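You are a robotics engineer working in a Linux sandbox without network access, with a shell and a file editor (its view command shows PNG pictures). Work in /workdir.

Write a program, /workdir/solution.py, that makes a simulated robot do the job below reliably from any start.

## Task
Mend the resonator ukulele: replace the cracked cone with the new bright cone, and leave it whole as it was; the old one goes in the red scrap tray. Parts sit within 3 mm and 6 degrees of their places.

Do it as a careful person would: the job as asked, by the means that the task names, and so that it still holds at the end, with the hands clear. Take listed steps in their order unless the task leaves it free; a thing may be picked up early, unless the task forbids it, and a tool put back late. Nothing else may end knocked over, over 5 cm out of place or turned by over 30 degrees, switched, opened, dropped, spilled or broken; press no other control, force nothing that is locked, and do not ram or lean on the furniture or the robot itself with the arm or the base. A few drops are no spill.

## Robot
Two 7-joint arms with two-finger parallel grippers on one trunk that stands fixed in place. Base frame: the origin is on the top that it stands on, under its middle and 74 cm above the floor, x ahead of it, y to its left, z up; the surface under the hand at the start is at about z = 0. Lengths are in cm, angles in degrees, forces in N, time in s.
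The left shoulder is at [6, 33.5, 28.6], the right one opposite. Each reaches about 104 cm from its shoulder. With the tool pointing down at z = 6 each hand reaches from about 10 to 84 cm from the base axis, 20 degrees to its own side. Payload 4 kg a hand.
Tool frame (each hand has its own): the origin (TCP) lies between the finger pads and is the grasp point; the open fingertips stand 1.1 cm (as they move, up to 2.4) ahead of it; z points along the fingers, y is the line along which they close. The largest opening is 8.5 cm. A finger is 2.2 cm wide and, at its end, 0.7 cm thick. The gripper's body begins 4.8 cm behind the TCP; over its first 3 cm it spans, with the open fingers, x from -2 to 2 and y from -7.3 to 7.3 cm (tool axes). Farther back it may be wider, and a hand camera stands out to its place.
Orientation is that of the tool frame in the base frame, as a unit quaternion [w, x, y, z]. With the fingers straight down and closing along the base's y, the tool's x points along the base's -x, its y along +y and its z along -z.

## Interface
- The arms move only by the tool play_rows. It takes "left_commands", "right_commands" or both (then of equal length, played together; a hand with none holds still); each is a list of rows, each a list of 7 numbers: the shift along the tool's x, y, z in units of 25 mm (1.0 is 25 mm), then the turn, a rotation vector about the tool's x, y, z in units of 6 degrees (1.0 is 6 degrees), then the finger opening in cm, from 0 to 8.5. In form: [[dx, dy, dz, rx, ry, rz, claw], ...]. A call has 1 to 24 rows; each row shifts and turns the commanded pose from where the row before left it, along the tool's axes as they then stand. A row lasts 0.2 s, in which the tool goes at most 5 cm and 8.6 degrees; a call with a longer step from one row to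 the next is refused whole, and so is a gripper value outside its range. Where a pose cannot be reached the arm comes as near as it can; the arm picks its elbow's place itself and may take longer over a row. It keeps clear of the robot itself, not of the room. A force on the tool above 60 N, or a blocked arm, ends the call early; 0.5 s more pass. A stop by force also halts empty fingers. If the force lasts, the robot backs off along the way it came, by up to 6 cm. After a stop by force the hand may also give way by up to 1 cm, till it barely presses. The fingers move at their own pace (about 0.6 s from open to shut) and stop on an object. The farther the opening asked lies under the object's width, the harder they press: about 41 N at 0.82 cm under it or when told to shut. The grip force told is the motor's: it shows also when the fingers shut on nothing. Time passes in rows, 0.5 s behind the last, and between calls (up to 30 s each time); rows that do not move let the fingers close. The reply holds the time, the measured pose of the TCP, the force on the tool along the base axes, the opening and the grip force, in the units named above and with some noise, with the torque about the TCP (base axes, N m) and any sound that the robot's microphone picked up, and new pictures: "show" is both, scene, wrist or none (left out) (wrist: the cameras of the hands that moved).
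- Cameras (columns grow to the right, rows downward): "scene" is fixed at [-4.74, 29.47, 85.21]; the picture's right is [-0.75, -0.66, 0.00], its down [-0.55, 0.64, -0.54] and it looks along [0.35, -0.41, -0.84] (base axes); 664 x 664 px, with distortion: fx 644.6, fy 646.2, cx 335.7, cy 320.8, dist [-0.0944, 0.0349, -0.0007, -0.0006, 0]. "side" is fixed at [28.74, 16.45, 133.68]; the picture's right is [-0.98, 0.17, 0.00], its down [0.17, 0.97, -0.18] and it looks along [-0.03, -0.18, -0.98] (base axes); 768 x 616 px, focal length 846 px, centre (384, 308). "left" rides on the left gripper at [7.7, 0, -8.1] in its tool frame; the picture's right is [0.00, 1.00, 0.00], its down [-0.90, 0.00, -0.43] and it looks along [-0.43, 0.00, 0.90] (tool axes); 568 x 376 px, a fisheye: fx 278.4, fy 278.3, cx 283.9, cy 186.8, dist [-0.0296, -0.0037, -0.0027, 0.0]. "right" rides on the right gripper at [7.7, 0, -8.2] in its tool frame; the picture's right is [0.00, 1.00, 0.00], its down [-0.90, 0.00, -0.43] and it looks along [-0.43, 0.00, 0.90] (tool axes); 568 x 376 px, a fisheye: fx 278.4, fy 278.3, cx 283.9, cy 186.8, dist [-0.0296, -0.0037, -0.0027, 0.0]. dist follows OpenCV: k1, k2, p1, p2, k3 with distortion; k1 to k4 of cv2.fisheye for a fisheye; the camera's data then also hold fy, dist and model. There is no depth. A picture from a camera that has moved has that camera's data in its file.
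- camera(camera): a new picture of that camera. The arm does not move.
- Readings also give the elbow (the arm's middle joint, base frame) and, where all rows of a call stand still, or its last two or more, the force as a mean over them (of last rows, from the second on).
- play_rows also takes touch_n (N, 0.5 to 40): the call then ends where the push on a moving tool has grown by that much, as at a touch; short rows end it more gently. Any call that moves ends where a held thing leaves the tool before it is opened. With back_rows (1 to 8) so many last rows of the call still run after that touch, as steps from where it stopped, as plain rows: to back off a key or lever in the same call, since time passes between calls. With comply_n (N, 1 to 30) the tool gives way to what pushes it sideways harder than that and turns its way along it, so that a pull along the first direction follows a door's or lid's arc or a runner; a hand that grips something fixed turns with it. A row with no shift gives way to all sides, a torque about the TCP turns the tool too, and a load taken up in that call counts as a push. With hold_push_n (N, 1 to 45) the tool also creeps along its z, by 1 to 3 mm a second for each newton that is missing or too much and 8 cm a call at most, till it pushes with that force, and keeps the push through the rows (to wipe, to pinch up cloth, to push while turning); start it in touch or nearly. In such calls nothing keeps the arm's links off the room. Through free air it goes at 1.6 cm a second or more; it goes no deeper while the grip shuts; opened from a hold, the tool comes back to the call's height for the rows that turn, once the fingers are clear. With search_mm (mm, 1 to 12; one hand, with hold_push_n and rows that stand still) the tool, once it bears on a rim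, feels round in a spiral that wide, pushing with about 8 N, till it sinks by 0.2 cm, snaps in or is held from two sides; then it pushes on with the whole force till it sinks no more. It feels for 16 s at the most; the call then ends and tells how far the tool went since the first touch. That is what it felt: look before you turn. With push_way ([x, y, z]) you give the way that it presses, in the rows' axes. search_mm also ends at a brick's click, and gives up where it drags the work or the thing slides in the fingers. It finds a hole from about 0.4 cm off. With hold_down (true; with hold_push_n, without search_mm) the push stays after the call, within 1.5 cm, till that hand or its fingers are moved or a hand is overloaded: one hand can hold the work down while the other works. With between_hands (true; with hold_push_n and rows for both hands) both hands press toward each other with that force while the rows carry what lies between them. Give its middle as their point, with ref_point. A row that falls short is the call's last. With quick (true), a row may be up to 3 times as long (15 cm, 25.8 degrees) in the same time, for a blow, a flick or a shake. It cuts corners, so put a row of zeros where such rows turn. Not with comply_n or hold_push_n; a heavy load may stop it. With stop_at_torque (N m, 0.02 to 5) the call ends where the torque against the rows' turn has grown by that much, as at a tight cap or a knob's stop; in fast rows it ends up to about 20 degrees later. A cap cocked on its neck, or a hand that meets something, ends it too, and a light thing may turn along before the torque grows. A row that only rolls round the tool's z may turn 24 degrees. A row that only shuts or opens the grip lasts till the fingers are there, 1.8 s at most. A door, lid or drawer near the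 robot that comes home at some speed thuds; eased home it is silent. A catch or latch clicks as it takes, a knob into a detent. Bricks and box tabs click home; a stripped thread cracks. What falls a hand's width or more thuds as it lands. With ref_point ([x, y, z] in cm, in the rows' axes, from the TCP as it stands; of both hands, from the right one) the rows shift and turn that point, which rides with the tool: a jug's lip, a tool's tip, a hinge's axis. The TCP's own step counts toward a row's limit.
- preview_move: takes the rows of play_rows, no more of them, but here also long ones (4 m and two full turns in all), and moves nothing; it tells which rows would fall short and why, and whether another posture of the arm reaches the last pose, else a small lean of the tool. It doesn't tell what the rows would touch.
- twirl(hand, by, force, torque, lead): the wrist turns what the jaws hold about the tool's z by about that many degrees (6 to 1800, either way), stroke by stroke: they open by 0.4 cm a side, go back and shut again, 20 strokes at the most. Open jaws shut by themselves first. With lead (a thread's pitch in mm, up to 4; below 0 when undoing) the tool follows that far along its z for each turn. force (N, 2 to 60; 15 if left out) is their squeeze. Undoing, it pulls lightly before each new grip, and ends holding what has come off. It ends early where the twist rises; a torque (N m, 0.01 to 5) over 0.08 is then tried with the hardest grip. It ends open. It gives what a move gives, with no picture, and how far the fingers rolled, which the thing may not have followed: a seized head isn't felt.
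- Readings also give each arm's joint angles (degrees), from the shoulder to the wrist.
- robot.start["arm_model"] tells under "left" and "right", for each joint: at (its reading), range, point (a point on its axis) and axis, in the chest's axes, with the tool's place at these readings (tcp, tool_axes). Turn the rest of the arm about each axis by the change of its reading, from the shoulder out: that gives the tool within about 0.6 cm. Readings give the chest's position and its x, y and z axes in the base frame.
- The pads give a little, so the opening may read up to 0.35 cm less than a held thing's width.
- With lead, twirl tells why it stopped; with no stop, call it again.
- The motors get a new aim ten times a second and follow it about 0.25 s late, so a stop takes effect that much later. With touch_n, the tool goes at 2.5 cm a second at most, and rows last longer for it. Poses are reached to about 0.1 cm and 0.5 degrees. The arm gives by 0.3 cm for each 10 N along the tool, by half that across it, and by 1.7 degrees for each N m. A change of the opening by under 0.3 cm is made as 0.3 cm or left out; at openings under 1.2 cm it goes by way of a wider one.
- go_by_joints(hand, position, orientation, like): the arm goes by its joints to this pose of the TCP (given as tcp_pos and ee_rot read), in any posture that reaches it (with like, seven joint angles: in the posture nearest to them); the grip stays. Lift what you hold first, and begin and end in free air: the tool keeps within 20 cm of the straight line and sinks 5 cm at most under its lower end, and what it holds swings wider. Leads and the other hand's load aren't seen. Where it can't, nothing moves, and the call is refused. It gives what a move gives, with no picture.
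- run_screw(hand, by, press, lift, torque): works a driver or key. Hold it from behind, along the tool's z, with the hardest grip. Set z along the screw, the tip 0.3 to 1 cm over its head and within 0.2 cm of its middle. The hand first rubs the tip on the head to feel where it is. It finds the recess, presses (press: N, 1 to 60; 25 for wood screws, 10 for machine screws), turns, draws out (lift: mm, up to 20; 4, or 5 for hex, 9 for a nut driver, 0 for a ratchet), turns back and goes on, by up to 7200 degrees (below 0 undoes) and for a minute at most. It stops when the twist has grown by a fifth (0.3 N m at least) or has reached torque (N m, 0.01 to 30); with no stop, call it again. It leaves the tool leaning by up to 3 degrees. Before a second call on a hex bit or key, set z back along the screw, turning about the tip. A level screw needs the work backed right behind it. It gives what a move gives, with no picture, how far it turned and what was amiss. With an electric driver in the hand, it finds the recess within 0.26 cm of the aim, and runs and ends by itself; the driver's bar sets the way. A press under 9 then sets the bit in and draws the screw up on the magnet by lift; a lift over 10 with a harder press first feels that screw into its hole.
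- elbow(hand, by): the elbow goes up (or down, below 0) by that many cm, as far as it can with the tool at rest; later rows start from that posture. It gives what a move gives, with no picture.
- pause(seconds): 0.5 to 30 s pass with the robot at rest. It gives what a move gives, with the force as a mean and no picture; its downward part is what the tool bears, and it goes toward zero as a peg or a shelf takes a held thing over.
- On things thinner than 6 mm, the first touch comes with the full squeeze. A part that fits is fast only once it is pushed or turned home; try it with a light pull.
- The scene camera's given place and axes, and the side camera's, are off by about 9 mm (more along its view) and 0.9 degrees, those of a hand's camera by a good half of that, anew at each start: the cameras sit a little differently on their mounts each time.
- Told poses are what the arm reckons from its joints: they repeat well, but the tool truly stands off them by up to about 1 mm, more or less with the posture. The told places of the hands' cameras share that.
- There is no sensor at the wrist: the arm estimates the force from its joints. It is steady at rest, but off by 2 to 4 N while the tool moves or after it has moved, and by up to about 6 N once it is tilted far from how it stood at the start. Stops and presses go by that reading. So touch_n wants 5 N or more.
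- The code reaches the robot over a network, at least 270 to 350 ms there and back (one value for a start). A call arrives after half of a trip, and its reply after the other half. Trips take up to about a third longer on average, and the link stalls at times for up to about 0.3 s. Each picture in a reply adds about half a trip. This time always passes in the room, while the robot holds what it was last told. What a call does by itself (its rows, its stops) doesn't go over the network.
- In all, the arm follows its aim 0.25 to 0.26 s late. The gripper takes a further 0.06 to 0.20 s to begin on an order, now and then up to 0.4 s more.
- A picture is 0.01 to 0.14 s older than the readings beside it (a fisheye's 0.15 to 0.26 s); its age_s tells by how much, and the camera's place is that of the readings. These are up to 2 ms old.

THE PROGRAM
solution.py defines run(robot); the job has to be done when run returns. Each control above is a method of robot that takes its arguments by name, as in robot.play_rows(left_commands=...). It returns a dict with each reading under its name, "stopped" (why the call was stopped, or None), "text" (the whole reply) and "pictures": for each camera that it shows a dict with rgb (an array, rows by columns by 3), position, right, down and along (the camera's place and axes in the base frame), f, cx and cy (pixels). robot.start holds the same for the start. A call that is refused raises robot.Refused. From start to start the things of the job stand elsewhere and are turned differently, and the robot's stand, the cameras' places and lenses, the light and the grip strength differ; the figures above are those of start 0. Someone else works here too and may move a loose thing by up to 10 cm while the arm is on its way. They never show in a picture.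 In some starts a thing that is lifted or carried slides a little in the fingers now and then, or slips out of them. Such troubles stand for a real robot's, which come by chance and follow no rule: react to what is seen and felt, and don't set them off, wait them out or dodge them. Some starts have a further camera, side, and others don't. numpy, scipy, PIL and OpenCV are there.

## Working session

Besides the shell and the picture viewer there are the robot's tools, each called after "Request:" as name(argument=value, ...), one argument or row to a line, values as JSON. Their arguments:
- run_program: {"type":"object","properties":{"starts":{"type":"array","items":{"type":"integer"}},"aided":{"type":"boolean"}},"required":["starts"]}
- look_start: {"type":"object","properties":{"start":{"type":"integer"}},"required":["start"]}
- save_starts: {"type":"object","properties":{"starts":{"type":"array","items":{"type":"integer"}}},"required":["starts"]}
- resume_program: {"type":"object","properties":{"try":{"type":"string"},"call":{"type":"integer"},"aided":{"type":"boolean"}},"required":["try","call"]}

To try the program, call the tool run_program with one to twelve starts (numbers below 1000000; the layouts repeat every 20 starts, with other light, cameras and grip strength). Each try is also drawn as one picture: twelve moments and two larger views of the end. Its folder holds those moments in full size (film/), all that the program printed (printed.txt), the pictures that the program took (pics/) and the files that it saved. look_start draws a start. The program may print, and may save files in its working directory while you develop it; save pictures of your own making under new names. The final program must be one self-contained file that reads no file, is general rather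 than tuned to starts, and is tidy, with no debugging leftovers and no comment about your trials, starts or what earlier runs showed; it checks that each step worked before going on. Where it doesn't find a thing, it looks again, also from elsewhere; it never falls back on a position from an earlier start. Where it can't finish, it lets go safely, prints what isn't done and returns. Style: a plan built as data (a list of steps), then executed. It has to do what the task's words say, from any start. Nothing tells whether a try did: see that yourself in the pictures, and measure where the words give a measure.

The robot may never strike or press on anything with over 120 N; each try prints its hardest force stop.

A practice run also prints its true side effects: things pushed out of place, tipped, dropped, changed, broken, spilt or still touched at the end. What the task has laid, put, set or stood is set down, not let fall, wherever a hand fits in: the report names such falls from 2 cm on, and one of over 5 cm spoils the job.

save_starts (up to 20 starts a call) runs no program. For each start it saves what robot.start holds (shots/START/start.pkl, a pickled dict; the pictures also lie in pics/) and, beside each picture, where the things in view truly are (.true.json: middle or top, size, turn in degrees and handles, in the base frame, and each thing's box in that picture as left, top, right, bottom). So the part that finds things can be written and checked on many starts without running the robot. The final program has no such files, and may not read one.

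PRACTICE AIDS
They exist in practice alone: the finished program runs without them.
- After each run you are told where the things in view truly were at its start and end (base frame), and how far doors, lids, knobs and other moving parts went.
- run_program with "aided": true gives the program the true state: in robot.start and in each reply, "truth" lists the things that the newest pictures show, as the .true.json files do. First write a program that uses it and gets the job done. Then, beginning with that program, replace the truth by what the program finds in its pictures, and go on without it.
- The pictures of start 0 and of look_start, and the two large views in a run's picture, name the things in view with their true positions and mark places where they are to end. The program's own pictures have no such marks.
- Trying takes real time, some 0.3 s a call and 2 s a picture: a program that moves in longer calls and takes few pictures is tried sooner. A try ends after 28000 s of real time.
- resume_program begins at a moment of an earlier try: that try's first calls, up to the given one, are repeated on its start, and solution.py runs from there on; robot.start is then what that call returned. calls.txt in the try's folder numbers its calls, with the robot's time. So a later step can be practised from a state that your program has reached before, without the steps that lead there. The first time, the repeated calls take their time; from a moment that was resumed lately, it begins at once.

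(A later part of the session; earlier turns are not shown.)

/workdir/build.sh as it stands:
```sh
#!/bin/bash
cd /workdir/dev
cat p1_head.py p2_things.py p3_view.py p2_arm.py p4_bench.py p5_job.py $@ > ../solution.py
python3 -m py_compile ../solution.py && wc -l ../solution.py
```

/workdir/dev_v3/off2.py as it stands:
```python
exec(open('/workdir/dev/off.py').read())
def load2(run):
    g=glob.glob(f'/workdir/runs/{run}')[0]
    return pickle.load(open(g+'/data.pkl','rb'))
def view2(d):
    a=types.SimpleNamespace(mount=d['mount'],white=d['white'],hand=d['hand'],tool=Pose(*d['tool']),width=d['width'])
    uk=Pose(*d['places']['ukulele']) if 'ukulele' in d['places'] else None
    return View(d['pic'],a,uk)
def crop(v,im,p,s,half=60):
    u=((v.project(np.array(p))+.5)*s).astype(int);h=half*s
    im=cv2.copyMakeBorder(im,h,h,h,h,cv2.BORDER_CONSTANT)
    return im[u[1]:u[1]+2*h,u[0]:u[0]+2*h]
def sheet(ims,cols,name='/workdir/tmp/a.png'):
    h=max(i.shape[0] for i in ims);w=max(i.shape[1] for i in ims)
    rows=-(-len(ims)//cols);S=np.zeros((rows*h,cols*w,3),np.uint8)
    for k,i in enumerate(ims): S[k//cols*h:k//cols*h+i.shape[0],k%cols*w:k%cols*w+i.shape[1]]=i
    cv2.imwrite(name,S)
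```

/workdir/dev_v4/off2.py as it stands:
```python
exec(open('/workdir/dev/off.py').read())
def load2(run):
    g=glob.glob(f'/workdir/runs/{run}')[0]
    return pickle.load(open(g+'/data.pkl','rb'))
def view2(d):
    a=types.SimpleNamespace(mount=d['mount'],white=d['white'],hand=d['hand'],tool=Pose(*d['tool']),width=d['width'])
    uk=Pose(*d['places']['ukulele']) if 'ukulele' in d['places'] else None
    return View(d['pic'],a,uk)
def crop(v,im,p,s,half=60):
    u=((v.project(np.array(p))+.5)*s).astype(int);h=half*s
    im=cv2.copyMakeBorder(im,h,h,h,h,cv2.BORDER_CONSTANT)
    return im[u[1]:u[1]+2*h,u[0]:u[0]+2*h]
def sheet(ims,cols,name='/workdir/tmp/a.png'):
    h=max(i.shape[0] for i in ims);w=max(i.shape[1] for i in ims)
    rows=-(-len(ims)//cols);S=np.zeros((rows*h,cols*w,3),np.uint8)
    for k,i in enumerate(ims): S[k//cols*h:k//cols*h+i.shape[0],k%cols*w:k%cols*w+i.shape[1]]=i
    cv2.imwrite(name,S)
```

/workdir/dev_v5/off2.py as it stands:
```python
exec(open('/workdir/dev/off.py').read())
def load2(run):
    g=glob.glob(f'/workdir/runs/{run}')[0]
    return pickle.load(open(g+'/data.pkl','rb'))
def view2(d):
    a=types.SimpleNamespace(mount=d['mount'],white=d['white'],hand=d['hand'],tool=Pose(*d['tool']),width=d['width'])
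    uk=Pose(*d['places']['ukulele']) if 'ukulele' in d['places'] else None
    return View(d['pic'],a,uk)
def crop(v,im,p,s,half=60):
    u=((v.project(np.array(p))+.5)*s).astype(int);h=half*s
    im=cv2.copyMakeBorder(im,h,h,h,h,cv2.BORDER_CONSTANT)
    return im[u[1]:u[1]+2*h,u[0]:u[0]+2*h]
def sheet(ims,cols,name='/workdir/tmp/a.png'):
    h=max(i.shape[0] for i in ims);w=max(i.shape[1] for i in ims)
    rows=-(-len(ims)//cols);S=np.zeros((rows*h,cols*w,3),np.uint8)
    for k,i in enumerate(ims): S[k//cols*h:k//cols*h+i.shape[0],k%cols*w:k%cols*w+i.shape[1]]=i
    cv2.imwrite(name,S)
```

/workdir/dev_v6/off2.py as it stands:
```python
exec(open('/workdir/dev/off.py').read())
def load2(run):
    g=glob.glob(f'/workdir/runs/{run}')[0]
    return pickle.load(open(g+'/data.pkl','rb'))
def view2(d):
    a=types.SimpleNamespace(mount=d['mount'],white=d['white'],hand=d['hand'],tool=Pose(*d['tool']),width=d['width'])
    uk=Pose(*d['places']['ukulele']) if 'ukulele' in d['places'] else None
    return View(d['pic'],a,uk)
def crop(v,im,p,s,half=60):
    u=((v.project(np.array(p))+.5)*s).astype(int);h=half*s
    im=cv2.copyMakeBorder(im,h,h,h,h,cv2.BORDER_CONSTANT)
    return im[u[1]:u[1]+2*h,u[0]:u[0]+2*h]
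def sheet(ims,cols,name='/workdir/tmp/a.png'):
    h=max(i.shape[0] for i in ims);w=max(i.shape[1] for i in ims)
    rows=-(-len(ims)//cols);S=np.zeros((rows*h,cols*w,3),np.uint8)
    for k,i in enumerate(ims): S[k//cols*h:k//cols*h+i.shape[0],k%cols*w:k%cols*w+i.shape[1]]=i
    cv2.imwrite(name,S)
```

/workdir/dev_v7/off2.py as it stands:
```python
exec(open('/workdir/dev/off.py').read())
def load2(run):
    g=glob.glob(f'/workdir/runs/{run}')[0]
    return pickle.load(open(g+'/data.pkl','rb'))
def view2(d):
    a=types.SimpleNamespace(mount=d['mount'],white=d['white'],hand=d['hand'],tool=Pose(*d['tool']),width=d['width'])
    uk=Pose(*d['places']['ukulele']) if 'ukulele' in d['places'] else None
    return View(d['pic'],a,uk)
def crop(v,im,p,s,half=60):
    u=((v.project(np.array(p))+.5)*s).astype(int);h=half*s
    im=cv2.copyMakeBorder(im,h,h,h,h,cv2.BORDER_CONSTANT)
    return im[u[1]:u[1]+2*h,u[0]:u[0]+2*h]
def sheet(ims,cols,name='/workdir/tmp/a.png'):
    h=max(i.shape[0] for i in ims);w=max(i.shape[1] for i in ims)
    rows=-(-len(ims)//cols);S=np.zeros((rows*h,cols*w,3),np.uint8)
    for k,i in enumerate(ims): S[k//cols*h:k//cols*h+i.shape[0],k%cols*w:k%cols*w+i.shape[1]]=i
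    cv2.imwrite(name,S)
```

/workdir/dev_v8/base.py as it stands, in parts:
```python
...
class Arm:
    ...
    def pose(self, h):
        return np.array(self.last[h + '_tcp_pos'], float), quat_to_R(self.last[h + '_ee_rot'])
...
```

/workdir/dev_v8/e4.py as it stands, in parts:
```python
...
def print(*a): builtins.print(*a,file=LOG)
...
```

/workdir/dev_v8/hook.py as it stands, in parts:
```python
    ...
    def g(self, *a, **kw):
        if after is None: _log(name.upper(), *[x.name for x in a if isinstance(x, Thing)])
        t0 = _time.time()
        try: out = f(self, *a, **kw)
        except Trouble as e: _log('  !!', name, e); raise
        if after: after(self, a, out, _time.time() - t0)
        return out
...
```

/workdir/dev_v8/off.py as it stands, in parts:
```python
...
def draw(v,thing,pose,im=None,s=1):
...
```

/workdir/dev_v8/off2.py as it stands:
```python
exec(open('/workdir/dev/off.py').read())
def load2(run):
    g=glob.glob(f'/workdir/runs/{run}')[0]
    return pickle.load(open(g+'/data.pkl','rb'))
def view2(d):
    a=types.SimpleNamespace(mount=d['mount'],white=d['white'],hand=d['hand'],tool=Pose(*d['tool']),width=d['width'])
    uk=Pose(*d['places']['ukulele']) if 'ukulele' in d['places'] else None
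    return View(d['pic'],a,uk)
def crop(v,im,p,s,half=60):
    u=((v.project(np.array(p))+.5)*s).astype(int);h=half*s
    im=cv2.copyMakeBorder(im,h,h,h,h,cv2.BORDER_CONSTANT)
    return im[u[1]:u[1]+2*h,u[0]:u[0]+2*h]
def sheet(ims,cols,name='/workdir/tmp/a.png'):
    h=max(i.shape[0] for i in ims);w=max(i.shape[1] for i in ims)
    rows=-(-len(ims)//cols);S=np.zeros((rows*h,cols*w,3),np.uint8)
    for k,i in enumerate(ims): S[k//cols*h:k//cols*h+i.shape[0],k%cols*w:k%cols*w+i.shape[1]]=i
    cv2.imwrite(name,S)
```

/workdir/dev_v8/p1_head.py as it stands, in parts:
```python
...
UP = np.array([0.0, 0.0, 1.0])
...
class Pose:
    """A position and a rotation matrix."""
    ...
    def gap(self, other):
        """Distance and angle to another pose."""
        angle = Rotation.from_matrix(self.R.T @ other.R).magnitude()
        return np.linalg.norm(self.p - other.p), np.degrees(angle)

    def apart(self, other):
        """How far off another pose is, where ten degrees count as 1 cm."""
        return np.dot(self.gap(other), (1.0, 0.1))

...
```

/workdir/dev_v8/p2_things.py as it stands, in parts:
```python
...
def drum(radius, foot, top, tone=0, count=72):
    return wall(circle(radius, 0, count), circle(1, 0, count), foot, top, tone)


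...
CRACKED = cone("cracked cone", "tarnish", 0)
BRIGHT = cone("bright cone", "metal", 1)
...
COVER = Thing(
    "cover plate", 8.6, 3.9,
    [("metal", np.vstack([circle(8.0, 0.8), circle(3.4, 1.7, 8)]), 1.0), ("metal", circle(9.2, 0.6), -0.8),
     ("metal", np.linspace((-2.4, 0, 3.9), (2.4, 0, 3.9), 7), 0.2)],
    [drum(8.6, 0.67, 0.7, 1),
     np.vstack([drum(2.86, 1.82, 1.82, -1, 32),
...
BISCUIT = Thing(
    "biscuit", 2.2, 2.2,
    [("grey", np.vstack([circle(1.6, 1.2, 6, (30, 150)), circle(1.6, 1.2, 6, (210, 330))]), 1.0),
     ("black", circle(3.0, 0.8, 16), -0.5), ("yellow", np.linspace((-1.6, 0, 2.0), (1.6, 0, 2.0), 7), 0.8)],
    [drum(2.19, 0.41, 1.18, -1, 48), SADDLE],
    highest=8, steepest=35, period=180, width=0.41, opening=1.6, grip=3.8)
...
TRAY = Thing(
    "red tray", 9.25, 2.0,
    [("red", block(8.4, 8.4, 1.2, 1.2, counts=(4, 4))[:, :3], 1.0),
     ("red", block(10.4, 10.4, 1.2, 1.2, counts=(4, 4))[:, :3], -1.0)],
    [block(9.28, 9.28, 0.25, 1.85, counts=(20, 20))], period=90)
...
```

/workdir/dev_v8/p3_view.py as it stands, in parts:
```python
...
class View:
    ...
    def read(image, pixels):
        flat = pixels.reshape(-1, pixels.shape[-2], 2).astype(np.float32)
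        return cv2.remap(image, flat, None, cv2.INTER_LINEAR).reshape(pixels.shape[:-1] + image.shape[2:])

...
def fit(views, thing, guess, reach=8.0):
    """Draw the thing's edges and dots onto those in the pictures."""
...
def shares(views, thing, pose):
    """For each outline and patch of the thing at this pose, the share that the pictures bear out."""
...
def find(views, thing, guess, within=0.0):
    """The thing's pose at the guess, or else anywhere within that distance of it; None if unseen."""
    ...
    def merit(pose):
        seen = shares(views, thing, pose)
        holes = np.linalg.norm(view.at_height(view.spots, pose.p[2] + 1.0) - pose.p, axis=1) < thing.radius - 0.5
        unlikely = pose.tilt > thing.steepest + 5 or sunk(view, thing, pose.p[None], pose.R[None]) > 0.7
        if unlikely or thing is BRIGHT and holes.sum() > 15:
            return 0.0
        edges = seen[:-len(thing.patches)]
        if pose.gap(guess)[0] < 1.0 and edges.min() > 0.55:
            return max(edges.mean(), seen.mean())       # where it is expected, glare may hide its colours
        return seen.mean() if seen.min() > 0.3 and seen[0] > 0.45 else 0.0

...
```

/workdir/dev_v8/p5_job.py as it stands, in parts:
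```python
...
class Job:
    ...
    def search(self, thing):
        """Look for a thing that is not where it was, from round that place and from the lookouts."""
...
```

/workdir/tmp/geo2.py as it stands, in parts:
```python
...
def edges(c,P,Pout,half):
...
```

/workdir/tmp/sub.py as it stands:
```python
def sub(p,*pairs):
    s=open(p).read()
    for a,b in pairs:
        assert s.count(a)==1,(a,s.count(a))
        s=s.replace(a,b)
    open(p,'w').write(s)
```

```bash
cd /workdir && awk '/SEAT biscuit/{f=1} /SEAT cover/{exit} f' runs/059_start531/log.txt | grep -v ELBOW | sed -E 's/ +/ /g' | cut -c1-150; echo; awk '/SCRAP/{f=1} /SEAT bright/{exit} f' runs/059_start551/log.txt | grep -v ELBOW | sed -E 's/ +/ /g' | cut -c1-170; cat > tmp/b12.py <<'E'
exec(open('/workdir/dev/off2.py').read())
ims=[]
for run,ks in (('059_start531',(47,48,51)),('059_start571',(52,53))):
  D=load2(run)
  for k in ks:
    v=view2(D[k]);t=D[k]['truth']['bridge biscuit'];g=Pose(*D[k]['places']['biscuit'])
    p=fit([v],BISCUIT,g);print(run,k,g.p,p.p,round(p.tilt),shares([v],BISCUIT,p),'guess',shares([v],BISCUIT,g))
    im=cv2.resize(np.clip(v.raw*1.5,0,255).astype(np.uint8)[...,::-1],None,fx=3,fy=3,interpolation=cv2.INTER_CUBIC)
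    ims.append(crop(v,draw(v,BISCUIT,p,im,3),g.p+1*UP,3,65))
sheet(ims,3)
E
python3 tmp/b12.py
```

```text
[161 307.2] SEAT biscuit
[161 307.2] choose right cost 0.1 yaw 0 lean 0 -> [29.73 -4.65 6.1 ] tilt 0.0 yaw -0.3 0.0s
[165 313.0] find ukulele [44, 45] [29.73 -4.53 -0. ] tilt 0.0 yaw -0.3 [0.99 0.92 0.66 0.99 0.9 ] err [ 0.01 -0.03 -0. ] true tilt 0 yaw 0 0.2s
[165 313.0] find bright cone [44, 45] [29.74 -4.71 3.34] tilt 0.0 yaw -0.3 [0.88 0.84 0.99 0.92 1. ] err [-0.06 -0.01 -0.11] true tilt 0 yaw -1 0.1s
[165 313.0] seated bright cone True [ 0.01 -0.18 -0.06] tilt 0.0 yaw -0.1
[165 313.0] TAKE biscuit
[165 313.0] choose right cost 0.1 yaw 0 lean 0 -> [29.73 -4.65 6.1 ] tilt 0.0 yaw -0.3 0.0s
[171 323.5] find biscuit [46, 47] [29.91 8.89 6.24] tilt 0.0 yaw -0.3 [0.46 0.86 1. 0.83 1. ] err [ 0.11 -0.01 -0.26] true tilt 0 yaw 0 0.2s
[173 327.3] find biscuit [48] [29.05 8.89 7.51] tilt 0.0 yaw -0.4 [0.46 0.8 0.93 0.7 0.93] err [-0.75 -0.01 1.01] true tilt 0 yaw 0 1.2s
[174 330.9] choose right cost 0.1 yaw -0 lean 0 -> [29.73 -4.65 6.1 ] tilt 0.0 yaw -0.3 0.0s
[179 337.9] find biscuit [49, 50] [29.71 8.84 6.64] tilt 0.0 yaw 0.3 [0.63 0.86 1. 0.81 1. ] err [-0.09 -0.06 0.14] true tilt 0 yaw 0 0.2s
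[181 342.0] find biscuit [51] [29.06 8.87 7.54] tilt 0.0 yaw 0.3 [0.49 0.88 0.93 0.69 1. ] err [-0.74 -0.03 1.04] true tilt 0 yaw 0 0.5s
[182 345.1] choose right cost 0.1 yaw 0 lean 0 -> [29.73 -4.65 6.1 ] tilt 0.0 yaw -0.3 0.0s
[187 352.0] find biscuit [52, 53] [29.73 8.86 6.6 ] tilt 0.0 yaw -0.3 [0.67 0.86 1. 0.84 1. ] err [-0.07 -0.04 0.1 ] true tilt 0 yaw 0 0.2s
[189 356.1] find biscuit [54] [29.76 8.9 6.52] tilt 0.0 yaw 0.0 [0.61 0.98 0.88 0.66 1. ] err [-0.04 0. 0.02] true tilt 0 yaw 0 0.1s
[189 356.1] find biscuit [52, 53, 54] [29.76 8.89 6.51] tilt 0.0 yaw 0.2 [0.63 0.9 0.97 0.79 1. ] err [-0.04 -0.01 0.01] true tilt 0 yaw 0 0.1s
[193 362.6] grip 54 [-0.03 0.04 3.81] tilt 0.1 w 0.41 err [-0.02 -0.01 -0.02] true tilt 1 yaw 0
[193 362.6] PUT
[194 366.1] grip 54 [-0.03 0.04 3.81] tilt 0.1 w 0.41 err [-0.08 0.02 0.03] true tilt 1 yaw 0
[196 370.1] lower [29.73 -4.65 6.1 ] -0.04 
[196 370.1] release [29.81 -4.61 6.06] tilt 0.3 yaw -0.2 err [ 0.01 -0.01 -0.04] true tilt 0 yaw 0
[203 379.3] find biscuit [55, 56] [29.82 -4.65 6. ] tilt 0.0 yaw -0.9 [0.98 0.88 1. 0.96 1. ] err [ 0.02 -0.05 -0.1 ] true tilt 0 yaw 0 0.2s
[203 379.3] seated biscuit True [ 0.09 0. -0.1 ] tilt 0.0 yaw -0.6
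[203 379.3] PRINT done: set the biscuit on the cone

[ 81 157.1] SCRAP cracked cone
[ 81 157.1] choose left cost 0.3 yaw -15 lean 0 -> [ 21.34 -28.19 0.4 ] tilt 0.0 yaw -15.0 0.1s
[ 85 165.6] find red tray [23, 24] [ 21.33 -28.02 -0. ] tilt 0.0 yaw 0.1 [0.92 0.97 0.96] err [ 0.03 -0.02 -0. ] true tilt 0 yaw 0 0.3s
[ 85 165.6] TAKE cracked cone
[ 85 165.6] choose left cost 0.3 yaw -15 lean 0 -> [ 21.33 -28.02 0.4 ] tilt 0.0 yaw -15.0 0.1s
[ 91 176.8] find cracked cone [25, 26] [29.74 -4.44 3.43] tilt 0.0 yaw 0.0 [0.9 0.95 1. 0.9 0.99] err [ 0.04 0.06 -0.02] true tilt 0 yaw 0 0.1s
[ 93 180.4] find cracked cone [27] [29.76 -4.46 3.46] tilt 0.0 yaw 0.0 [0.85 0.93 0.94 0.88 1. ] err [0.06 0.04 0.01] true tilt 0 yaw 0 0.1s
[ 93 180.4] find cracked cone [25, 26, 27] [29.74 -4.45 3.46] tilt 0.0 yaw 0.0 [0.89 0.97 0.98 0.89 1. ] err [0.04 0.05 0.01] true tilt 0 yaw 0 0.1s
[ 98 187.2] grip 28 [0. 0.01 4.52] tilt 0.5 w 3.64 err [-0. -0.05 0.03] true tilt 1 yaw 1
[ 98 187.2] PUT
[101 194.6] grip 29 [-0.05 0.18 4.73] tilt 2.9 w 3.64 err [0.03 0.02 0.03] true tilt 3 yaw -13
[104 198.2] grip 30 [-0.07 0.14 4.7 ] tilt 2.8 w 3.64 err [-0. 0.04 -0.01] true tilt 0 yaw -12
[106 202.1] lower [ 21.33 -28.02 0.4 ] 0.04 
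[106 202.1] release [ 21.36 -28.04 0.44] tilt 0.2 yaw -15.2 err [ 0.06 -0.04 -0.01] true tilt 0 yaw -13
[113 211.8] find red tray [31, 32] [ 21.35 -28.02 -0. ] tilt 0.0 yaw 0.1 [0.9 0.96 0.97] err [ 0.05 -0.02 -0. ] true tilt 0 yaw 0 0.1s
[113 211.8] find cracked cone [31, 32] [ 21.9 -27.05 0.37] tilt 0.0 yaw -15.2 [0.98 0.95 0.96 1. 1. ] err [-0. -0.05 -0.08] true tilt 0 yaw -12 0.5s
[113 211.8] PRINT done: lay the cracked cone in the red tray
059_start531 47 [29.69  8.94  6.6 ] [29.71  8.86  6.67] 1 [0.52 0.96 1.   0.83 1.  ] guess [0.44 0.75 1.   0.86 1.  ]
059_start531 48 [29.91  8.89  6.24] [29.74  8.88  6.55] 1 [0.53 0.98 0.88 0.66 1.  ] guess [0.29 0.98 0.88 0.63 1.  ]
059_start531 51 [29.71  8.84  6.64] [29.76  8.89  6.56] 0 [0.56 0.96 0.88 0.69 1.  ] guess [0.56 0.64 0.88 0.67 1.  ]
059_start571 52 [29.72  8.99  6.67] [29.54  9.17  6.69] 3 [0.56 0.93 1.   0.86 1.  ] guess [0.21 0.83 1.   0.83 1.  ]
059_start571 53 [29.62  9.09  6.55] [29.66  9.11  6.53] 1 [0.4  0.98 0.93 0.83 1.  ] guess [0.39 0.96 0.93 0.83 1.  ]
```

View /workdir/tmp/a.png

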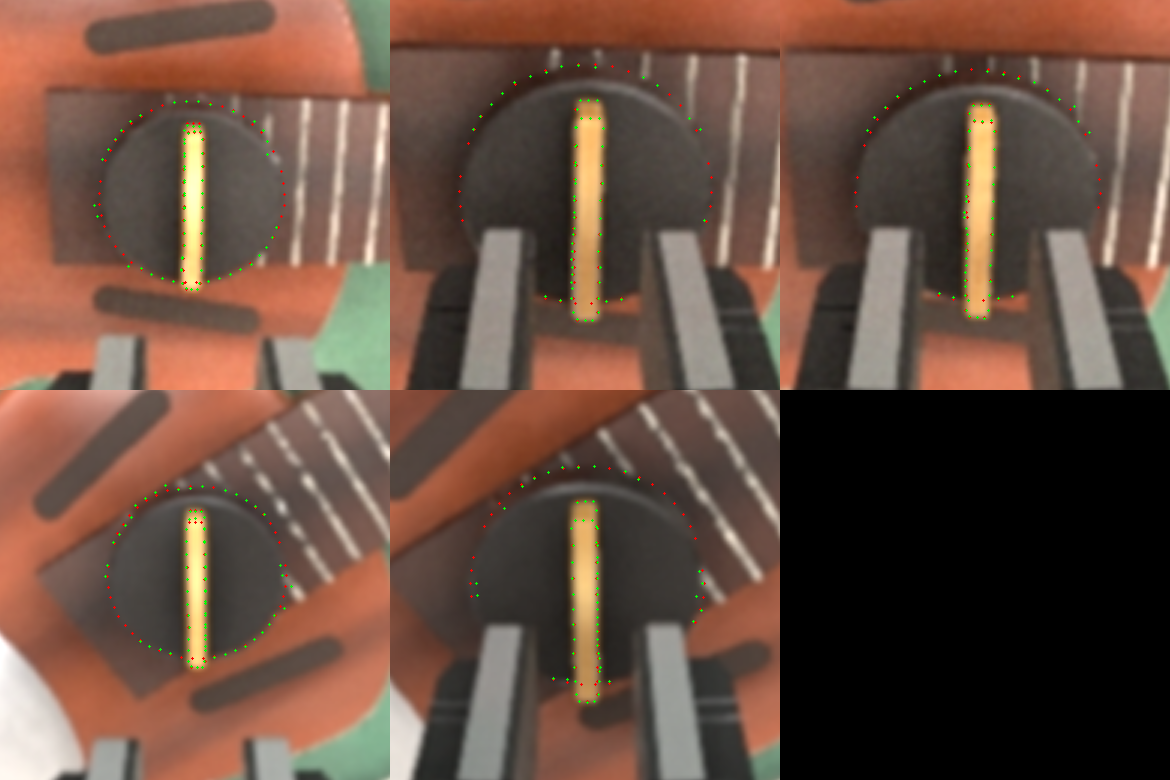

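```bash
cd /workdir && cat > tmp/b16.py <<'E'
import sys,re
exec(open('/workdir/dev/off2.py').read())
src=open('/workdir/dev/p3_view.py').read()
def variant(name):
    g=dict(globals());s=src
    if 'B' in name: s=s.replace("        edges = seen[:-len(thing.patches)]\n","        edges = seen[:-len(thing.patches)]\n        seen = seen + 0.05 * (pose.gap(guess)[0] < 0.5)\n")
    exec(s,g);B=BISCUIT
    if 'T' in name: B=replace(B,outlines=[drum(2.19,0.41,1.18,0,48),B.outlines[1]])
    return g['find'],B
V={n:variant(n) for n in sys.argv[1].split(',')};R={n:[] for n in V}
for run in sorted(sum([glob.glob('/workdir/runs/'+p) for p in sys.argv[2:]],[])):
    try: D=load2(run.split('/')[-1])
    except Exception: continue
    for l in open(run+'/log.txt'):
        m=re.search(r'find biscuit \[([\d, ]+)\]',l)
        if not m: continue
        ks=list(map(int,m.group(1).split(',')));d=D[ks[-1]]
        if len(ks)>2 or 'biscuit' not in d['places'] or 'bridge biscuit' not in d['truth']: continue
        t=d['truth']['bridge biscuit'];g=Pose(*d['places']['biscuit'])
        if t['tilt']>20 or np.linalg.norm(g.p[:2]-t['centre'][:2])>3: continue
        vs=[view2(D[k]) for k in ks]
        for n,(f,B) in V.items():
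            p=f(vs,B,g,15.)
            e=np.full(3,9.) if p is None else p([0,0,1.1])-t['centre']
            R[n].append((t['centre'][2]>7.45,len(ks),np.hypot(*e[:2]),abs(e[2]),0 if p is None else shares(vs,B,p)[0],0 if p is None else p.tilt))
            if np.hypot(*e[:2])>.35 or abs(e[2])>.45: print(n,run[-12:],ks,e,flush=True)
for n,r in R.items():
    r=np.array(r)
    for fret in (0,1):
        for nv in (1,2):
            a=r[(r[:,0]==fret)&(r[:,1]==nv)]
            print(n,'fret' if fret else 'cone',nv,len(a),'xy',np.percentile(a[:,2],[50,90,99]),'z',np.percentile(a[:,3],[50,90,99]),'rim',np.percentile(a[:,4],[1,10,50]),'tilted',(a[:,5]>0).sum())
E
(python3 tmp/b16.py 0,B '037_*' '047_*' '059_*' '028_*' > tmp/o1.txt 2>&1 &); timeout 560 python3 tmp/b16.py T,TB '037_*' '047_*' '059_*' '028_*' > tmp/o2.txt 2>&1; sleep 15; cat tmp/o1.txt tmp/o2.txt
```

```text
0 047_start416 [49, 50] [ 0.24  0.17 -0.57]
B 047_start416 [49, 50] [ 0.24  0.17 -0.57]
0 059_start531 [48] [-0.75 -0.01  1.01]
0 059_start531 [51] [-0.74 -0.03  1.04]
0 059_start571 [53] [9. 9. 9.]
0 cone 1 73 xy [0.08 0.14 0.19] z [0.05 0.13 0.32] rim [0.59 0.76 0.85] tilted 22
0 cone 2 164 xy [0.06 0.14 0.2 ] z [0.06 0.13 0.25] rim [0.68 0.74 0.96] tilted 47
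0 fret 1 80 xy [0.08 0.14 3.27] z [0.07 0.2  2.71] rim [0.36 0.55 0.69] tilted 22
0 fret 2 43 xy [0.08 0.12 0.17] z [0.06 0.14 0.23] rim [0.51 0.63 0.73] tilted 12
B cone 1 73 xy [0.08 0.14 0.19] z [0.05 0.13 0.32] rim [0.59 0.76 0.85] tilted 22
B cone 2 164 xy [0.06 0.14 0.2 ] z [0.06 0.13 0.25] rim [0.68 0.74 0.96] tilted 47
B fret 1 80 xy [0.07 0.13 0.18] z [0.07 0.18 0.32] rim [0.46 0.56 0.69] tilted 21
B fret 2 43 xy [0.08 0.12 0.17] z [0.06 0.14 0.23] rim [0.51 0.63 0.73] tilted 12
T 047_start414 [23] [ 0.44 -0.03 -0.77]
TB 047_start414 [23] [ 0.44 -0.03 -0.77]
T 047_start416 [49, 50] [ 0.24  0.17 -0.57]
TB 047_start416 [49, 50] [ 0.24  0.17 -0.57]
T 059_start570 [23] [ 0.45  0.03 -0.85]
TB 059_start570 [23] [ 0.45  0.03 -0.85]
T cone 1 73 xy [0.08 0.14 0.19] z [0.05 0.14 0.32] rim [0.68 0.77 0.87] tilted 16
T cone 2 164 xy [0.06 0.14 0.2 ] z [0.06 0.13 0.25] rim [0.74 0.81 0.95] tilted 35
T fret 1 80 xy [0.07 0.12 0.44] z [0.06 0.15 0.79] rim [0.54 0.64 0.73] tilted 20
T fret 2 43 xy [0.08 0.12 0.16] z [0.06 0.14 0.25] rim [0.61 0.66 0.75] tilted 17
TB cone 1 73 xy [0.08 0.14 0.19] z [0.05 0.14 0.32] rim [0.68 0.77 0.87] tilted 16
TB cone 2 164 xy [0.06 0.14 0.2 ] z [0.06 0.13 0.25] rim [0.74 0.81 0.95] tilted 35
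TB fret 1 80 xy [0.07 0.12 0.44] z [0.06 0.15 0.79] rim [0.54 0.64 0.73] tilted 20
TB fret 2 43 xy [0.08 0.12 0.16] z [0.06 0.14 0.25] rim [0.61 0.66 0.75] tilted 17
```

```bash
cd /workdir && python3 - <<'E'
exec(open('tmp/sub.py').read())
sub('dev/p3_view.py',
('''        edges = seen[:-len(thing.patches)]
        if pose.gap(guess)[0] < 1.0 and edges.min() > 0.55:
''','''        edges, moved = seen[:-len(thing.patches)], pose.gap(guess)[0]
        seen = seen + 0.05 * (moved < 0.5)              # a thing most likely lies where it was
        if moved < 1.0 and edges.min() > 0.55:
'''))
E
cat > tmp/b17.py <<'E'
import sys,re
exec(open('/workdir/dev/off2.py').read())
g0=dict(globals());exec(open('/workdir/dev_v8/p3_view.py').read(),g0)
TH={t.name:t for t in (CRACKED,BRIGHT,COVER,TRAY,BISCUIT)};N={'red tray':'red scrap tray','biscuit':'bridge biscuit'};n=0
for run in sorted(sum([glob.glob('/workdir/runs/'+p) for p in sys.argv[1:]],[])):
    try: D=load2(run.split('/')[-1])
    except Exception: continue
    for l in open(run+'/log.txt'):
        m=re.search(r'find ([a-z ]+) \[([\d, ]+)\]',l)
        if not m or m.group(1) not in TH: continue
        name=m.group(1);ks=list(map(int,m.group(2).split(',')));d=D[ks[-1]]
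        if len(ks)>2 or name not in d['places'] or 'ukulele' not in d['places']: continue
        g=Pose(*d['places'][name]);vs=[view2(D[k]) for k in ks];t=d['truth'].get(N.get(name,name));n+=1
        if t is None: continue
        a,b=g0['find'](vs,TH[name],g,15.),find(vs,TH[name],g,15.)
        if (a is None)!=(b is None) or a is not None and a.apart(b)>.1:
            print(run[-12:],name,ks,*[None if p is None else p([0,0,TH[name].height/2])-t['centre'] for p in (a,b)],flush=True)
print(n,'compared')
E
(timeout 570 python3 tmp/b17.py '037_*' '047_*' '04[0-5]_*' > tmp/o1.txt 2>&1 &); timeout 570 python3 tmp/b17.py '059_*' '028_*' '03[89]_*' > tmp/o2.txt 2>&1; sleep 5; cat tmp/o1.txt tmp/o2.txt
```

```text
043_start200 biscuit [17] None [-0.07  0.09  0.16]
059_start531 biscuit [48] [-0.75 -0.01  1.01] [-0.06 -0.02  0.05]
059_start531 biscuit [51] [-0.74 -0.03  1.04] [-0.04 -0.01  0.06]
059_start571 biscuit [53] None [-0.05  0.    0.03]
634 compared
```

```bash
cd /workdir && sleep 45; cat tmp/o1.txt; pgrep -f b17.py; ./build.sh && rm -rf dev_v9 && cp -r dev dev_v9 && cp solution.py solution_clean_v9.py && awk 'length>120' solution.py | wc -l
```

```text
043_start200 biscuit [17] None [-0.07  0.09  0.16]
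11534
11537
1512 ../solution.py
0
```

Request:
run_program(
  starts=[610,611,612,613,614,615,616,617,618,619,620,621],
)

```text
start 610: the program ran to its end; ended at 430 s after 228 calls; force stops 0; side effects: none; picture: runs/060_start610/film.png
truly, at the start (base frame, cm): bright cone middle [17.3, 11.5, 1.6], turned -90.0 degrees; bridge biscuit middle [29.8, -9.5, 7.2], turned -90.0 degrees; cover plate middle [29.8, -9.5, 7.4], turned -90.0 degrees; cracked cone middle [29.8, -9.5, 5.0], turned -90.0 degrees; red scrap tray top [21.3, -33.0, 0.4], turned 90.0 degrees; ukulele leaflet middle [53.3, -1.6, 13.3], turned -91.0 degrees; resonator ukulele middle [29.8, 9.5, 3.5], turned -90.0 degrees; red scrap tray middle [21.3, -33.0, 1.0], turned -90.0 degrees
truly, at the end (base frame, cm): bright cone middle [29.7, -9.5, 5.0], turned -90.0 degrees; bridge biscuit middle [29.8, -9.5, 7.2], turned -90.0 degrees; cover plate middle [29.8, -9.5, 7.4], turned -90.0 degrees; cracked cone middle [21.3, -33.3, 2.0], turned -105.0 degrees; red scrap tray top [21.3, -33.0, 0.4], turned 90.0 degrees
done: clear the view
done: adjust the hand cameras on the cover plate
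done: find the things and the free room
done: lift off the cover plate
done: lift off the biscuit
done: lay the cracked cone in the red tray
done: set the bright cone in the well
done: set the biscuit on the cone
done: put the cover plate back
done: press the cover plate home
done: take the hands away

start 611: the program ran to its end; ended at 447 s after 231 calls; force stops 0; side effects: none; picture: runs/060_start611/film.png
truly, at the start (base frame, cm): bright cone middle [17.3, 16.5, 1.6], turned -90.0 degrees; bridge biscuit middle [29.8, -4.5, 7.2], turned -90.0 degrees; cover plate middle [29.8, -4.5, 7.4], turned -90.0 degrees; cracked cone middle [29.8, -4.5, 5.0], turned -90.0 degrees; red scrap tray top [21.3, -28.0, 0.4], turned 90.0 degrees; resonator ukulele middle [29.8, 14.5, 3.5], turned -90.0 degrees; ukulele leaflet middle [52.8, -7.4, 13.3], turned -91.0 degrees; red scrap tray middle [21.3, -28.0, 1.0], turned -90.0 degrees
truly, at the end (base frame, cm): bright cone middle [29.8, -4.4, 5.0], turned -90.0 degrees; bridge biscuit middle [29.8, -4.4, 7.2], turned -90.0 degrees; cover plate middle [29.7, -4.4, 7.4], turned -90.0 degrees; cracked cone middle [21.3, -27.9, 2.0], turned -91.0 degrees; red scrap tray top [21.3, -28.0, 0.4], turned 90.0 degrees
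done: clear the view
done: adjust the hand cameras on the cover plate
done: find the things and the free room
done: lift off the cover plate
done: lift off the biscuit
done: lay the cracked cone in the red tray
done: set the bright cone in the well
done: set the biscuit on the cone
done: put the cover plate back
done: press the cover plate home
done: take the hands away

start 612: the program ran to its end; ended at 437 s after 235 calls; force stops 0; side effects: none; picture: runs/060_start612/film.png
truly, at the start (base frame, cm): bright cone middle [27.3, 16.5, 1.6], turned -90.0 degrees; bridge biscuit middle [39.8, -4.5, 7.2], turned -90.0 degrees; cover plate middle [39.8, -4.5, 7.4], turned -90.0 degrees; cracked cone middle [39.8, -4.5, 5.0], turned -90.0 degrees; red scrap tray top [31.3, -28.0, 0.4], turned 90.0 degrees; ukulele leaflet middle [62.4, 2.2, 13.3], turned -89.0 degrees; resonator ukulele middle [39.8, 14.5, 3.5], turned -90.0 degrees; red scrap tray middle [31.3, -28.0, 1.0], turned -90.0 degrees
truly, at the end (base frame, cm): bright cone middle [39.7, -4.5, 5.0], turned -90.0 degrees; bridge biscuit middle [39.7, -4.5, 7.2], turned -90.0 degrees; cover plate middle [39.7, -4.4, 7.4], turned -90.0 degrees; cracked cone middle [31.3, -27.9, 2.0], turned -106.0 degrees; red scrap tray top [31.3, -28.0, 0.4], turned 90.0 degrees
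done: clear the view
done: adjust the hand cameras on the cover plate
done: find the things and the free room
done: lift off the cover plate
done: lift off the biscuit
done: lay the cracked cone in the red tray
done: set the bright cone in the well
done: set the biscuit on the cone
done: put the cover plate back
done: press the cover plate home
done: take the hands away

start 613: the program ran to its end; ended at 419 s after 223 calls; force stops 0; side effects: none; picture: runs/060_start613/film.png
truly, at the start (base frame, cm): bright cone middle [27.3, 11.5, 1.6], turned -90.0 degrees; bridge biscuit middle [39.8, -9.5, 7.2], turned -90.0 degrees; cover plate middle [39.8, -9.5, 7.4], turned -90.0 degrees; cracked cone middle [39.8, -9.5, 5.0], turned -90.0 degrees; red scrap tray top [31.3, -33.0, 0.4], turned 90.0 degrees; ukulele leaflet middle [62.0, -2.7, 13.3], turned -92.0 degrees; resonator ukulele middle [39.8, 9.5, 3.5], turned -90.0 degrees; red scrap tray middle [31.3, -33.0, 1.0], turned -90.0 degrees
truly, at the end (base frame, cm): bright cone middle [39.7, -9.3, 5.0], turned -91.0 degrees; bridge biscuit middle [39.7, -9.3, 7.2], turned -90.0 degrees; cover plate middle [39.7, -9.4, 7.4], turned -90.0 degrees; cracked cone middle [31.3, -33.1, 2.0], turned -90.0 degrees; red scrap tray top [31.3, -33.0, 0.4], turned 90.0 degrees
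done: clear the view
done: adjust the hand cameras on the cover plate
done: find the things and the free room
done: lift off the cover plate
done: lift off the biscuit
done: lay the cracked cone in the red tray
done: set the bright cone in the well
done: set the biscuit on the cone
done: put the cover plate back
done: press the cover plate home
done: take the hands away

start 614: the program ran to its end; ended at 433 s after 227 calls; force stops 0; side effects: none; picture: runs/060_start614/film.png
truly, at the start (base frame, cm): bright cone middle [22.3, 11.5, 1.6], turned -90.0 degrees; bridge biscuit middle [34.8, -9.5, 7.2], turned -90.0 degrees; cover plate middle [34.8, -9.5, 7.4], turned -90.0 degrees; cracked cone middle [34.8, -9.5, 5.0], turned -90.0 degrees; red scrap tray top [26.3, -33.0, 0.4], turned 90.0 degrees; ukulele leaflet middle [58.1, 0.6, 13.3], turned -90.0 degrees; red scrap tray middle [26.3, -33.0, 1.0], turned -90.0 degrees; resonator ukulele middle [34.8, 9.5, 3.5], turned -90.0 degrees
truly, at the end (base frame, cm): bright cone middle [34.9, -9.5, 5.0], turned -90.0 degrees; bridge biscuit middle [34.9, -9.5, 7.2], turned -90.0 degrees; cover plate middle [34.8, -9.5, 7.4], turned -90.0 degrees; cracked cone middle [26.3, -33.1, 2.0], turned -90.0 degrees; red scrap tray top [26.3, -33.0, 0.4], turned 90.0 degrees
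done: clear the view
done: adjust the hand cameras on the cover plate
done: find the things and the free room
done: lift off the cover plate
done: lift off the biscuit
done: lay the cracked cone in the red tray
done: set the bright cone in the well
done: set the biscuit on the cone
done: put the cover plate back
done: press the cover plate home
done: take the hands away

start 615: the program ran to its end; ended at 383 s after 216 calls; force stops 0; side effects: none; picture: runs/060_start615/film.png
truly, at the start (base frame, cm): bright cone middle [27.3, 16.5, 1.6], turned -90.0 degrees; bridge biscuit middle [39.8, -4.5, 7.2], turned -90.0 degrees; cover plate middle [39.8, -4.5, 7.4], turned -90.0 degrees; cracked cone middle [39.8, -4.5, 5.0], turned -90.0 degrees; red scrap tray top [31.3, -28.0, 0.4], turned 90.0 degrees; resonator ukulele middle [39.8, 14.5, 3.5], turned -90.0 degrees; ukulele leaflet middle [63.0, -1.4, 13.3], turned -91.0 degrees; red scrap tray middle [31.3, -28.0, 1.0], turned -90.0 degrees
truly, at the end (base frame, cm): bright cone middle [39.8, -4.5, 5.0], turned -90.0 degrees; bridge biscuit middle [39.8, -4.6, 7.2], turned -90.0 degrees; cover plate middle [39.8, -4.5, 7.4], turned -90.0 degrees; cracked cone middle [31.4, -28.3, 2.0], turned -90.0 degrees; red scrap tray top [31.3, -28.0, 0.4], turned 90.0 degrees
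done: clear the view
done: adjust the hand cameras on the cover plate
done: find the things and the free room
done: lift off the cover plate
done: lift off the biscuit
done: lay the cracked cone in the red tray
done: set the bright cone in the well
done: set the biscuit on the cone
done: put the cover plate back
done: press the cover plate home
done: take the hands away

start 616: the program ran to its end; ended at 387 s after 216 calls; force stops 0; side effects: none; picture: runs/060_start616/film.png
truly, at the start (base frame, cm): bright cone middle [27.3, 16.5, 1.6], turned -90.0 degrees; bridge biscuit middle [39.8, -4.5, 7.2], turned -90.0 degrees; cover plate middle [39.8, -4.5, 7.4], turned -90.0 degrees; cracked cone middle [39.8, -4.5, 5.0], turned -90.0 degrees; red scrap tray top [31.3, -28.0, 0.4], turned 90.0 degrees; resonator ukulele middle [39.8, 14.5, 3.5], turned -90.0 degrees; ukulele leaflet middle [62.1, 4.4, 13.3], turned -90.0 degrees; red scrap tray middle [31.3, -28.0, 1.0], turned -90.0 degrees
truly, at the end (base frame, cm): bright cone middle [39.7, -4.5, 5.0], turned -90.0 degrees; bridge biscuit middle [39.8, -4.5, 7.2], turned -91.0 degrees; cover plate middle [39.8, -4.5, 7.4], turned -90.0 degrees; cracked cone middle [31.3, -28.4, 2.0], turned -90.0 degrees; red scrap tray top [31.3, -28.0, 0.4], turned 90.0 degrees
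done: clear the view
done: adjust the hand cameras on the cover plate
done: find the things and the free room
done: lift off the cover plate
done: lift off the biscuit
done: lay the cracked cone in the red tray
done: set the bright cone in the well
done: set the biscuit on the cone
done: put the cover plate back
done: press the cover plate home
done: take the hands away

start 617: the program ran to its end; ended at 457 s after 252 calls; force stops 0; side effects: none; picture: runs/060_start617/film.png
truly, at the start (base frame, cm): bright cone middle [27.3, 16.5, 1.6], turned -90.0 degrees; bridge biscuit middle [39.8, -4.5, 7.2], turned -90.0 degrees; cover plate middle [39.8, -4.5, 7.4], turned -90.0 degrees; cracked cone middle [39.8, -4.5, 5.0], turned -90.0 degrees; red scrap tray top [31.3, -28.0, 0.4], turned 90.0 degrees; resonator ukulele middle [39.8, 14.5, 3.5], turned -90.0 degrees; ukulele leaflet middle [62.1, 0.9, 13.3], turned -88.0 degrees; red scrap tray middle [31.3, -28.0, 1.0], turned -90.0 degrees
truly, at the end (base frame, cm): bright cone middle [39.8, -4.6, 5.0], turned -93.0 degrees; bridge biscuit middle [39.8, -4.6, 7.2], turned -90.0 degrees; cover plate middle [39.8, -4.5, 7.4], turned -90.0 degrees; cracked cone middle [31.3, -28.0, 2.0], turned -96.0 degrees; red scrap tray top [31.3, -28.0, 0.4], turned 90.0 degrees
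done: clear the view
done: adjust the hand cameras on the cover plate
done: find the things and the free room
done: lift off the cover plate
done: lift off the biscuit
done: lay the cracked cone in the red tray
done: set the bright cone in the well
done: set the biscuit on the cone
setback (put the cover plate back): the cover plate slipped out of the fingers
done: recover from the setback
done: put the cover plate back
done: press the cover plate home
done: take the hands away

start 618: the program ran to its end; ended at 422 s after 226 calls; force stops 0; side effects: none; picture: runs/060_start618/film.png
truly, at the start (base frame, cm): bright cone middle [27.3, 16.5, 1.6], turned -90.0 degrees; bridge biscuit middle [39.8, -4.5, 7.2], turned -90.0 degrees; cover plate middle [39.8, -4.5, 7.4], turned -90.0 degrees; cracked cone middle [39.8, -4.5, 5.0], turned -90.0 degrees; red scrap tray top [31.3, -28.0, 0.4], turned 90.0 degrees; resonator ukulele middle [39.8, 14.5, 3.5], turned -90.0 degrees; ukulele leaflet middle [63.7, 2.0, 13.3], turned -90.0 degrees; red scrap tray middle [31.3, -28.0, 1.0], turned -90.0 degrees
truly, at the end (base frame, cm): bright cone middle [39.7, -4.5, 5.0], turned -90.0 degrees; bridge biscuit middle [39.8, -4.5, 7.2], turned -90.0 degrees; cover plate middle [39.7, -4.5, 7.4], turned -90.0 degrees; cracked cone middle [31.3, -27.9, 2.0], turned -90.0 degrees; red scrap tray top [31.3, -28.0, 0.4], turned 90.0 degrees
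done: clear the view
done: adjust the hand cameras on the cover plate
done: find the things and the free room
done: lift off the cover plate
done: lift off the biscuit
done: lay the cracked cone in the red tray
done: set the bright cone in the well
done: set the biscuit on the cone
done: put the cover plate back
done: press the cover plate home
done: take the hands away

start 619: the program ran to its end; ended at 414 s after 228 calls; force stops 0; side effects: none; picture: runs/060_start619/film.png
truly, at the start (base frame, cm): bright cone middle [27.3, 16.5, 1.6], turned -90.0 degrees; bridge biscuit middle [39.8, -4.5, 7.2], turned -90.0 degrees; cover plate middle [39.8, -4.5, 7.4], turned -90.0 degrees; cracked cone middle [39.8, -4.5, 5.0], turned -90.0 degrees; red scrap tray top [31.3, -28.0, 0.4], turned 90.0 degrees; resonator ukulele middle [39.8, 14.5, 3.5], turned -90.0 degrees; ukulele leaflet middle [63.7, 2.0, 13.3], turned -90.0 degrees; red scrap tray middle [31.3, -28.0, 1.0], turned -90.0 degrees
truly, at the end (base frame, cm): bright cone middle [39.7, -4.5, 5.0], turned -91.0 degrees; bridge biscuit middle [39.7, -4.4, 7.2], turned -90.0 degrees; cover plate middle [39.8, -4.5, 7.4], turned -91.0 degrees; cracked cone middle [31.3, -27.9, 2.0], turned -90.0 degrees; red scrap tray top [31.3, -28.0, 0.4], turned 90.0 degrees
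done: clear the view
done: adjust the hand cameras on the cover plate
done: find the things and the free room
done: lift off the cover plate
done: lift off the biscuit
done: lay the cracked cone in the red tray
done: set the bright cone in the well
done: set the biscuit on the cone
done: put the cover plate back
done: press the cover plate home
done: take the hands away

start 620: the program ran to its end; ended at 449 s after 248 calls; force stops 0; side effects: none; picture: runs/060_start620/film.png
truly, at the start (base frame, cm): bright cone middle [27.3, 16.5, 1.6], turned -90.0 degrees; bridge biscuit middle [39.8, -4.5, 7.2], turned -90.0 degrees; cover plate middle [39.8, -4.5, 7.4], turned -90.0 degrees; cracked cone middle [39.8, -4.5, 5.0], turned -90.0 degrees; red scrap tray top [31.3, -28.0, 0.4], turned 90.0 degrees; resonator ukulele middle [39.8, 14.5, 3.5], turned -90.0 degrees; ukulele leaflet middle [62.6, 2.9, 13.3], turned -91.0 degrees; red scrap tray middle [31.3, -28.0, 1.0], turned -90.0 degrees
truly, at the end (base frame, cm): bright cone middle [39.7, -4.4, 5.0], turned -92.0 degrees; bridge biscuit middle [39.8, -4.5, 7.2], turned -90.0 degrees; cover plate middle [39.8, -4.5, 7.4], turned -91.0 degrees; cracked cone middle [31.3, -27.9, 2.0], turned -90.0 degrees; red scrap tray top [31.3, -28.0, 0.4], turned 90.0 degrees
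done: clear the view
done: adjust the hand cameras on the cover plate
done: find the things and the free room
done: lift off the cover plate
done: lift off the biscuit
done: lay the cracked cone in the red tray
done: set the bright cone in the well
setback (set the biscuit on the cone): the biscuit slipped out of the fingers
done: recover from the setback
done: set the biscuit on the cone
done: put the cover plate back
done: press the cover plate home
done: take the hands away

start 621: the program ran to its end; ended at 419 s after 223 calls; force stops 0; side effects: none; picture: runs/060_start621/film.png
truly, at the start (base frame, cm): bright cone middle [27.3, 11.5, 1.6], turned -90.0 degrees; bridge biscuit middle [39.8, -9.5, 7.2], turned -90.0 degrees; cover plate middle [39.8, -9.5, 7.4], turned -90.0 degrees; cracked cone middle [39.8, -9.5, 5.0], turned -90.0 degrees; red scrap tray top [31.3, -33.0, 0.4], turned 90.0 degrees; ukulele leaflet middle [61.7, 3.9, 13.3], turned -89.0 degrees; red scrap tray middle [31.3, -33.0, 1.0], turned -90.0 degrees; resonator ukulele middle [39.8, 9.5, 3.5], turned -90.0 degrees
truly, at the end (base frame, cm): bright cone middle [39.8, -9.5, 5.0], turned -90.0 degrees; bridge biscuit middle [39.8, -9.6, 7.2], turned -90.0 degrees; cover plate middle [39.8, -9.5, 7.4], turned -90.0 degrees; cracked cone middle [31.4, -33.0, 2.0], turned -85.0 degrees; red scrap tray top [31.3, -33.0, 0.4], turned 90.0 degrees
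done: clear the view
done: adjust the hand cameras on the cover plate
done: find the things and the free room
done: lift off the cover plate
done: lift off the biscuit
done: lay the cracked cone in the red tray
done: set the bright cone in the well
done: set the biscuit on the cone
done: put the cover plate back
done: press the cover plate home
done: take the hands away
```

```bash
cd /workdir && cat tmp/o1.txt
```

```text
043_start200 biscuit [17] None [-0.07  0.09  0.16]
718 compared
```

```bash
cd /workdir && cat > tmp/b18.py <<'E'
exec(open('/workdir/dev/off2.py').read())
ims=[]
for run,ks in (('047_start423',(36,37,43)),('047_start417',(36,37,43))):
  D=load2(run)
  for k in ks:
    v=view2(D[k]);t=D[k]['truth']['bright cone']
    im=cv2.resize(D[k]['pic']['rgb'][...,::-1],None,fx=2,fy=2,interpolation=cv2.INTER_CUBIC)
    ims.append(crop(v,im,np.array(t['centre'])-UP,2,115))
sheet(ims,3)
E
python3 tmp/b18.py
```

```text
(no output)
```

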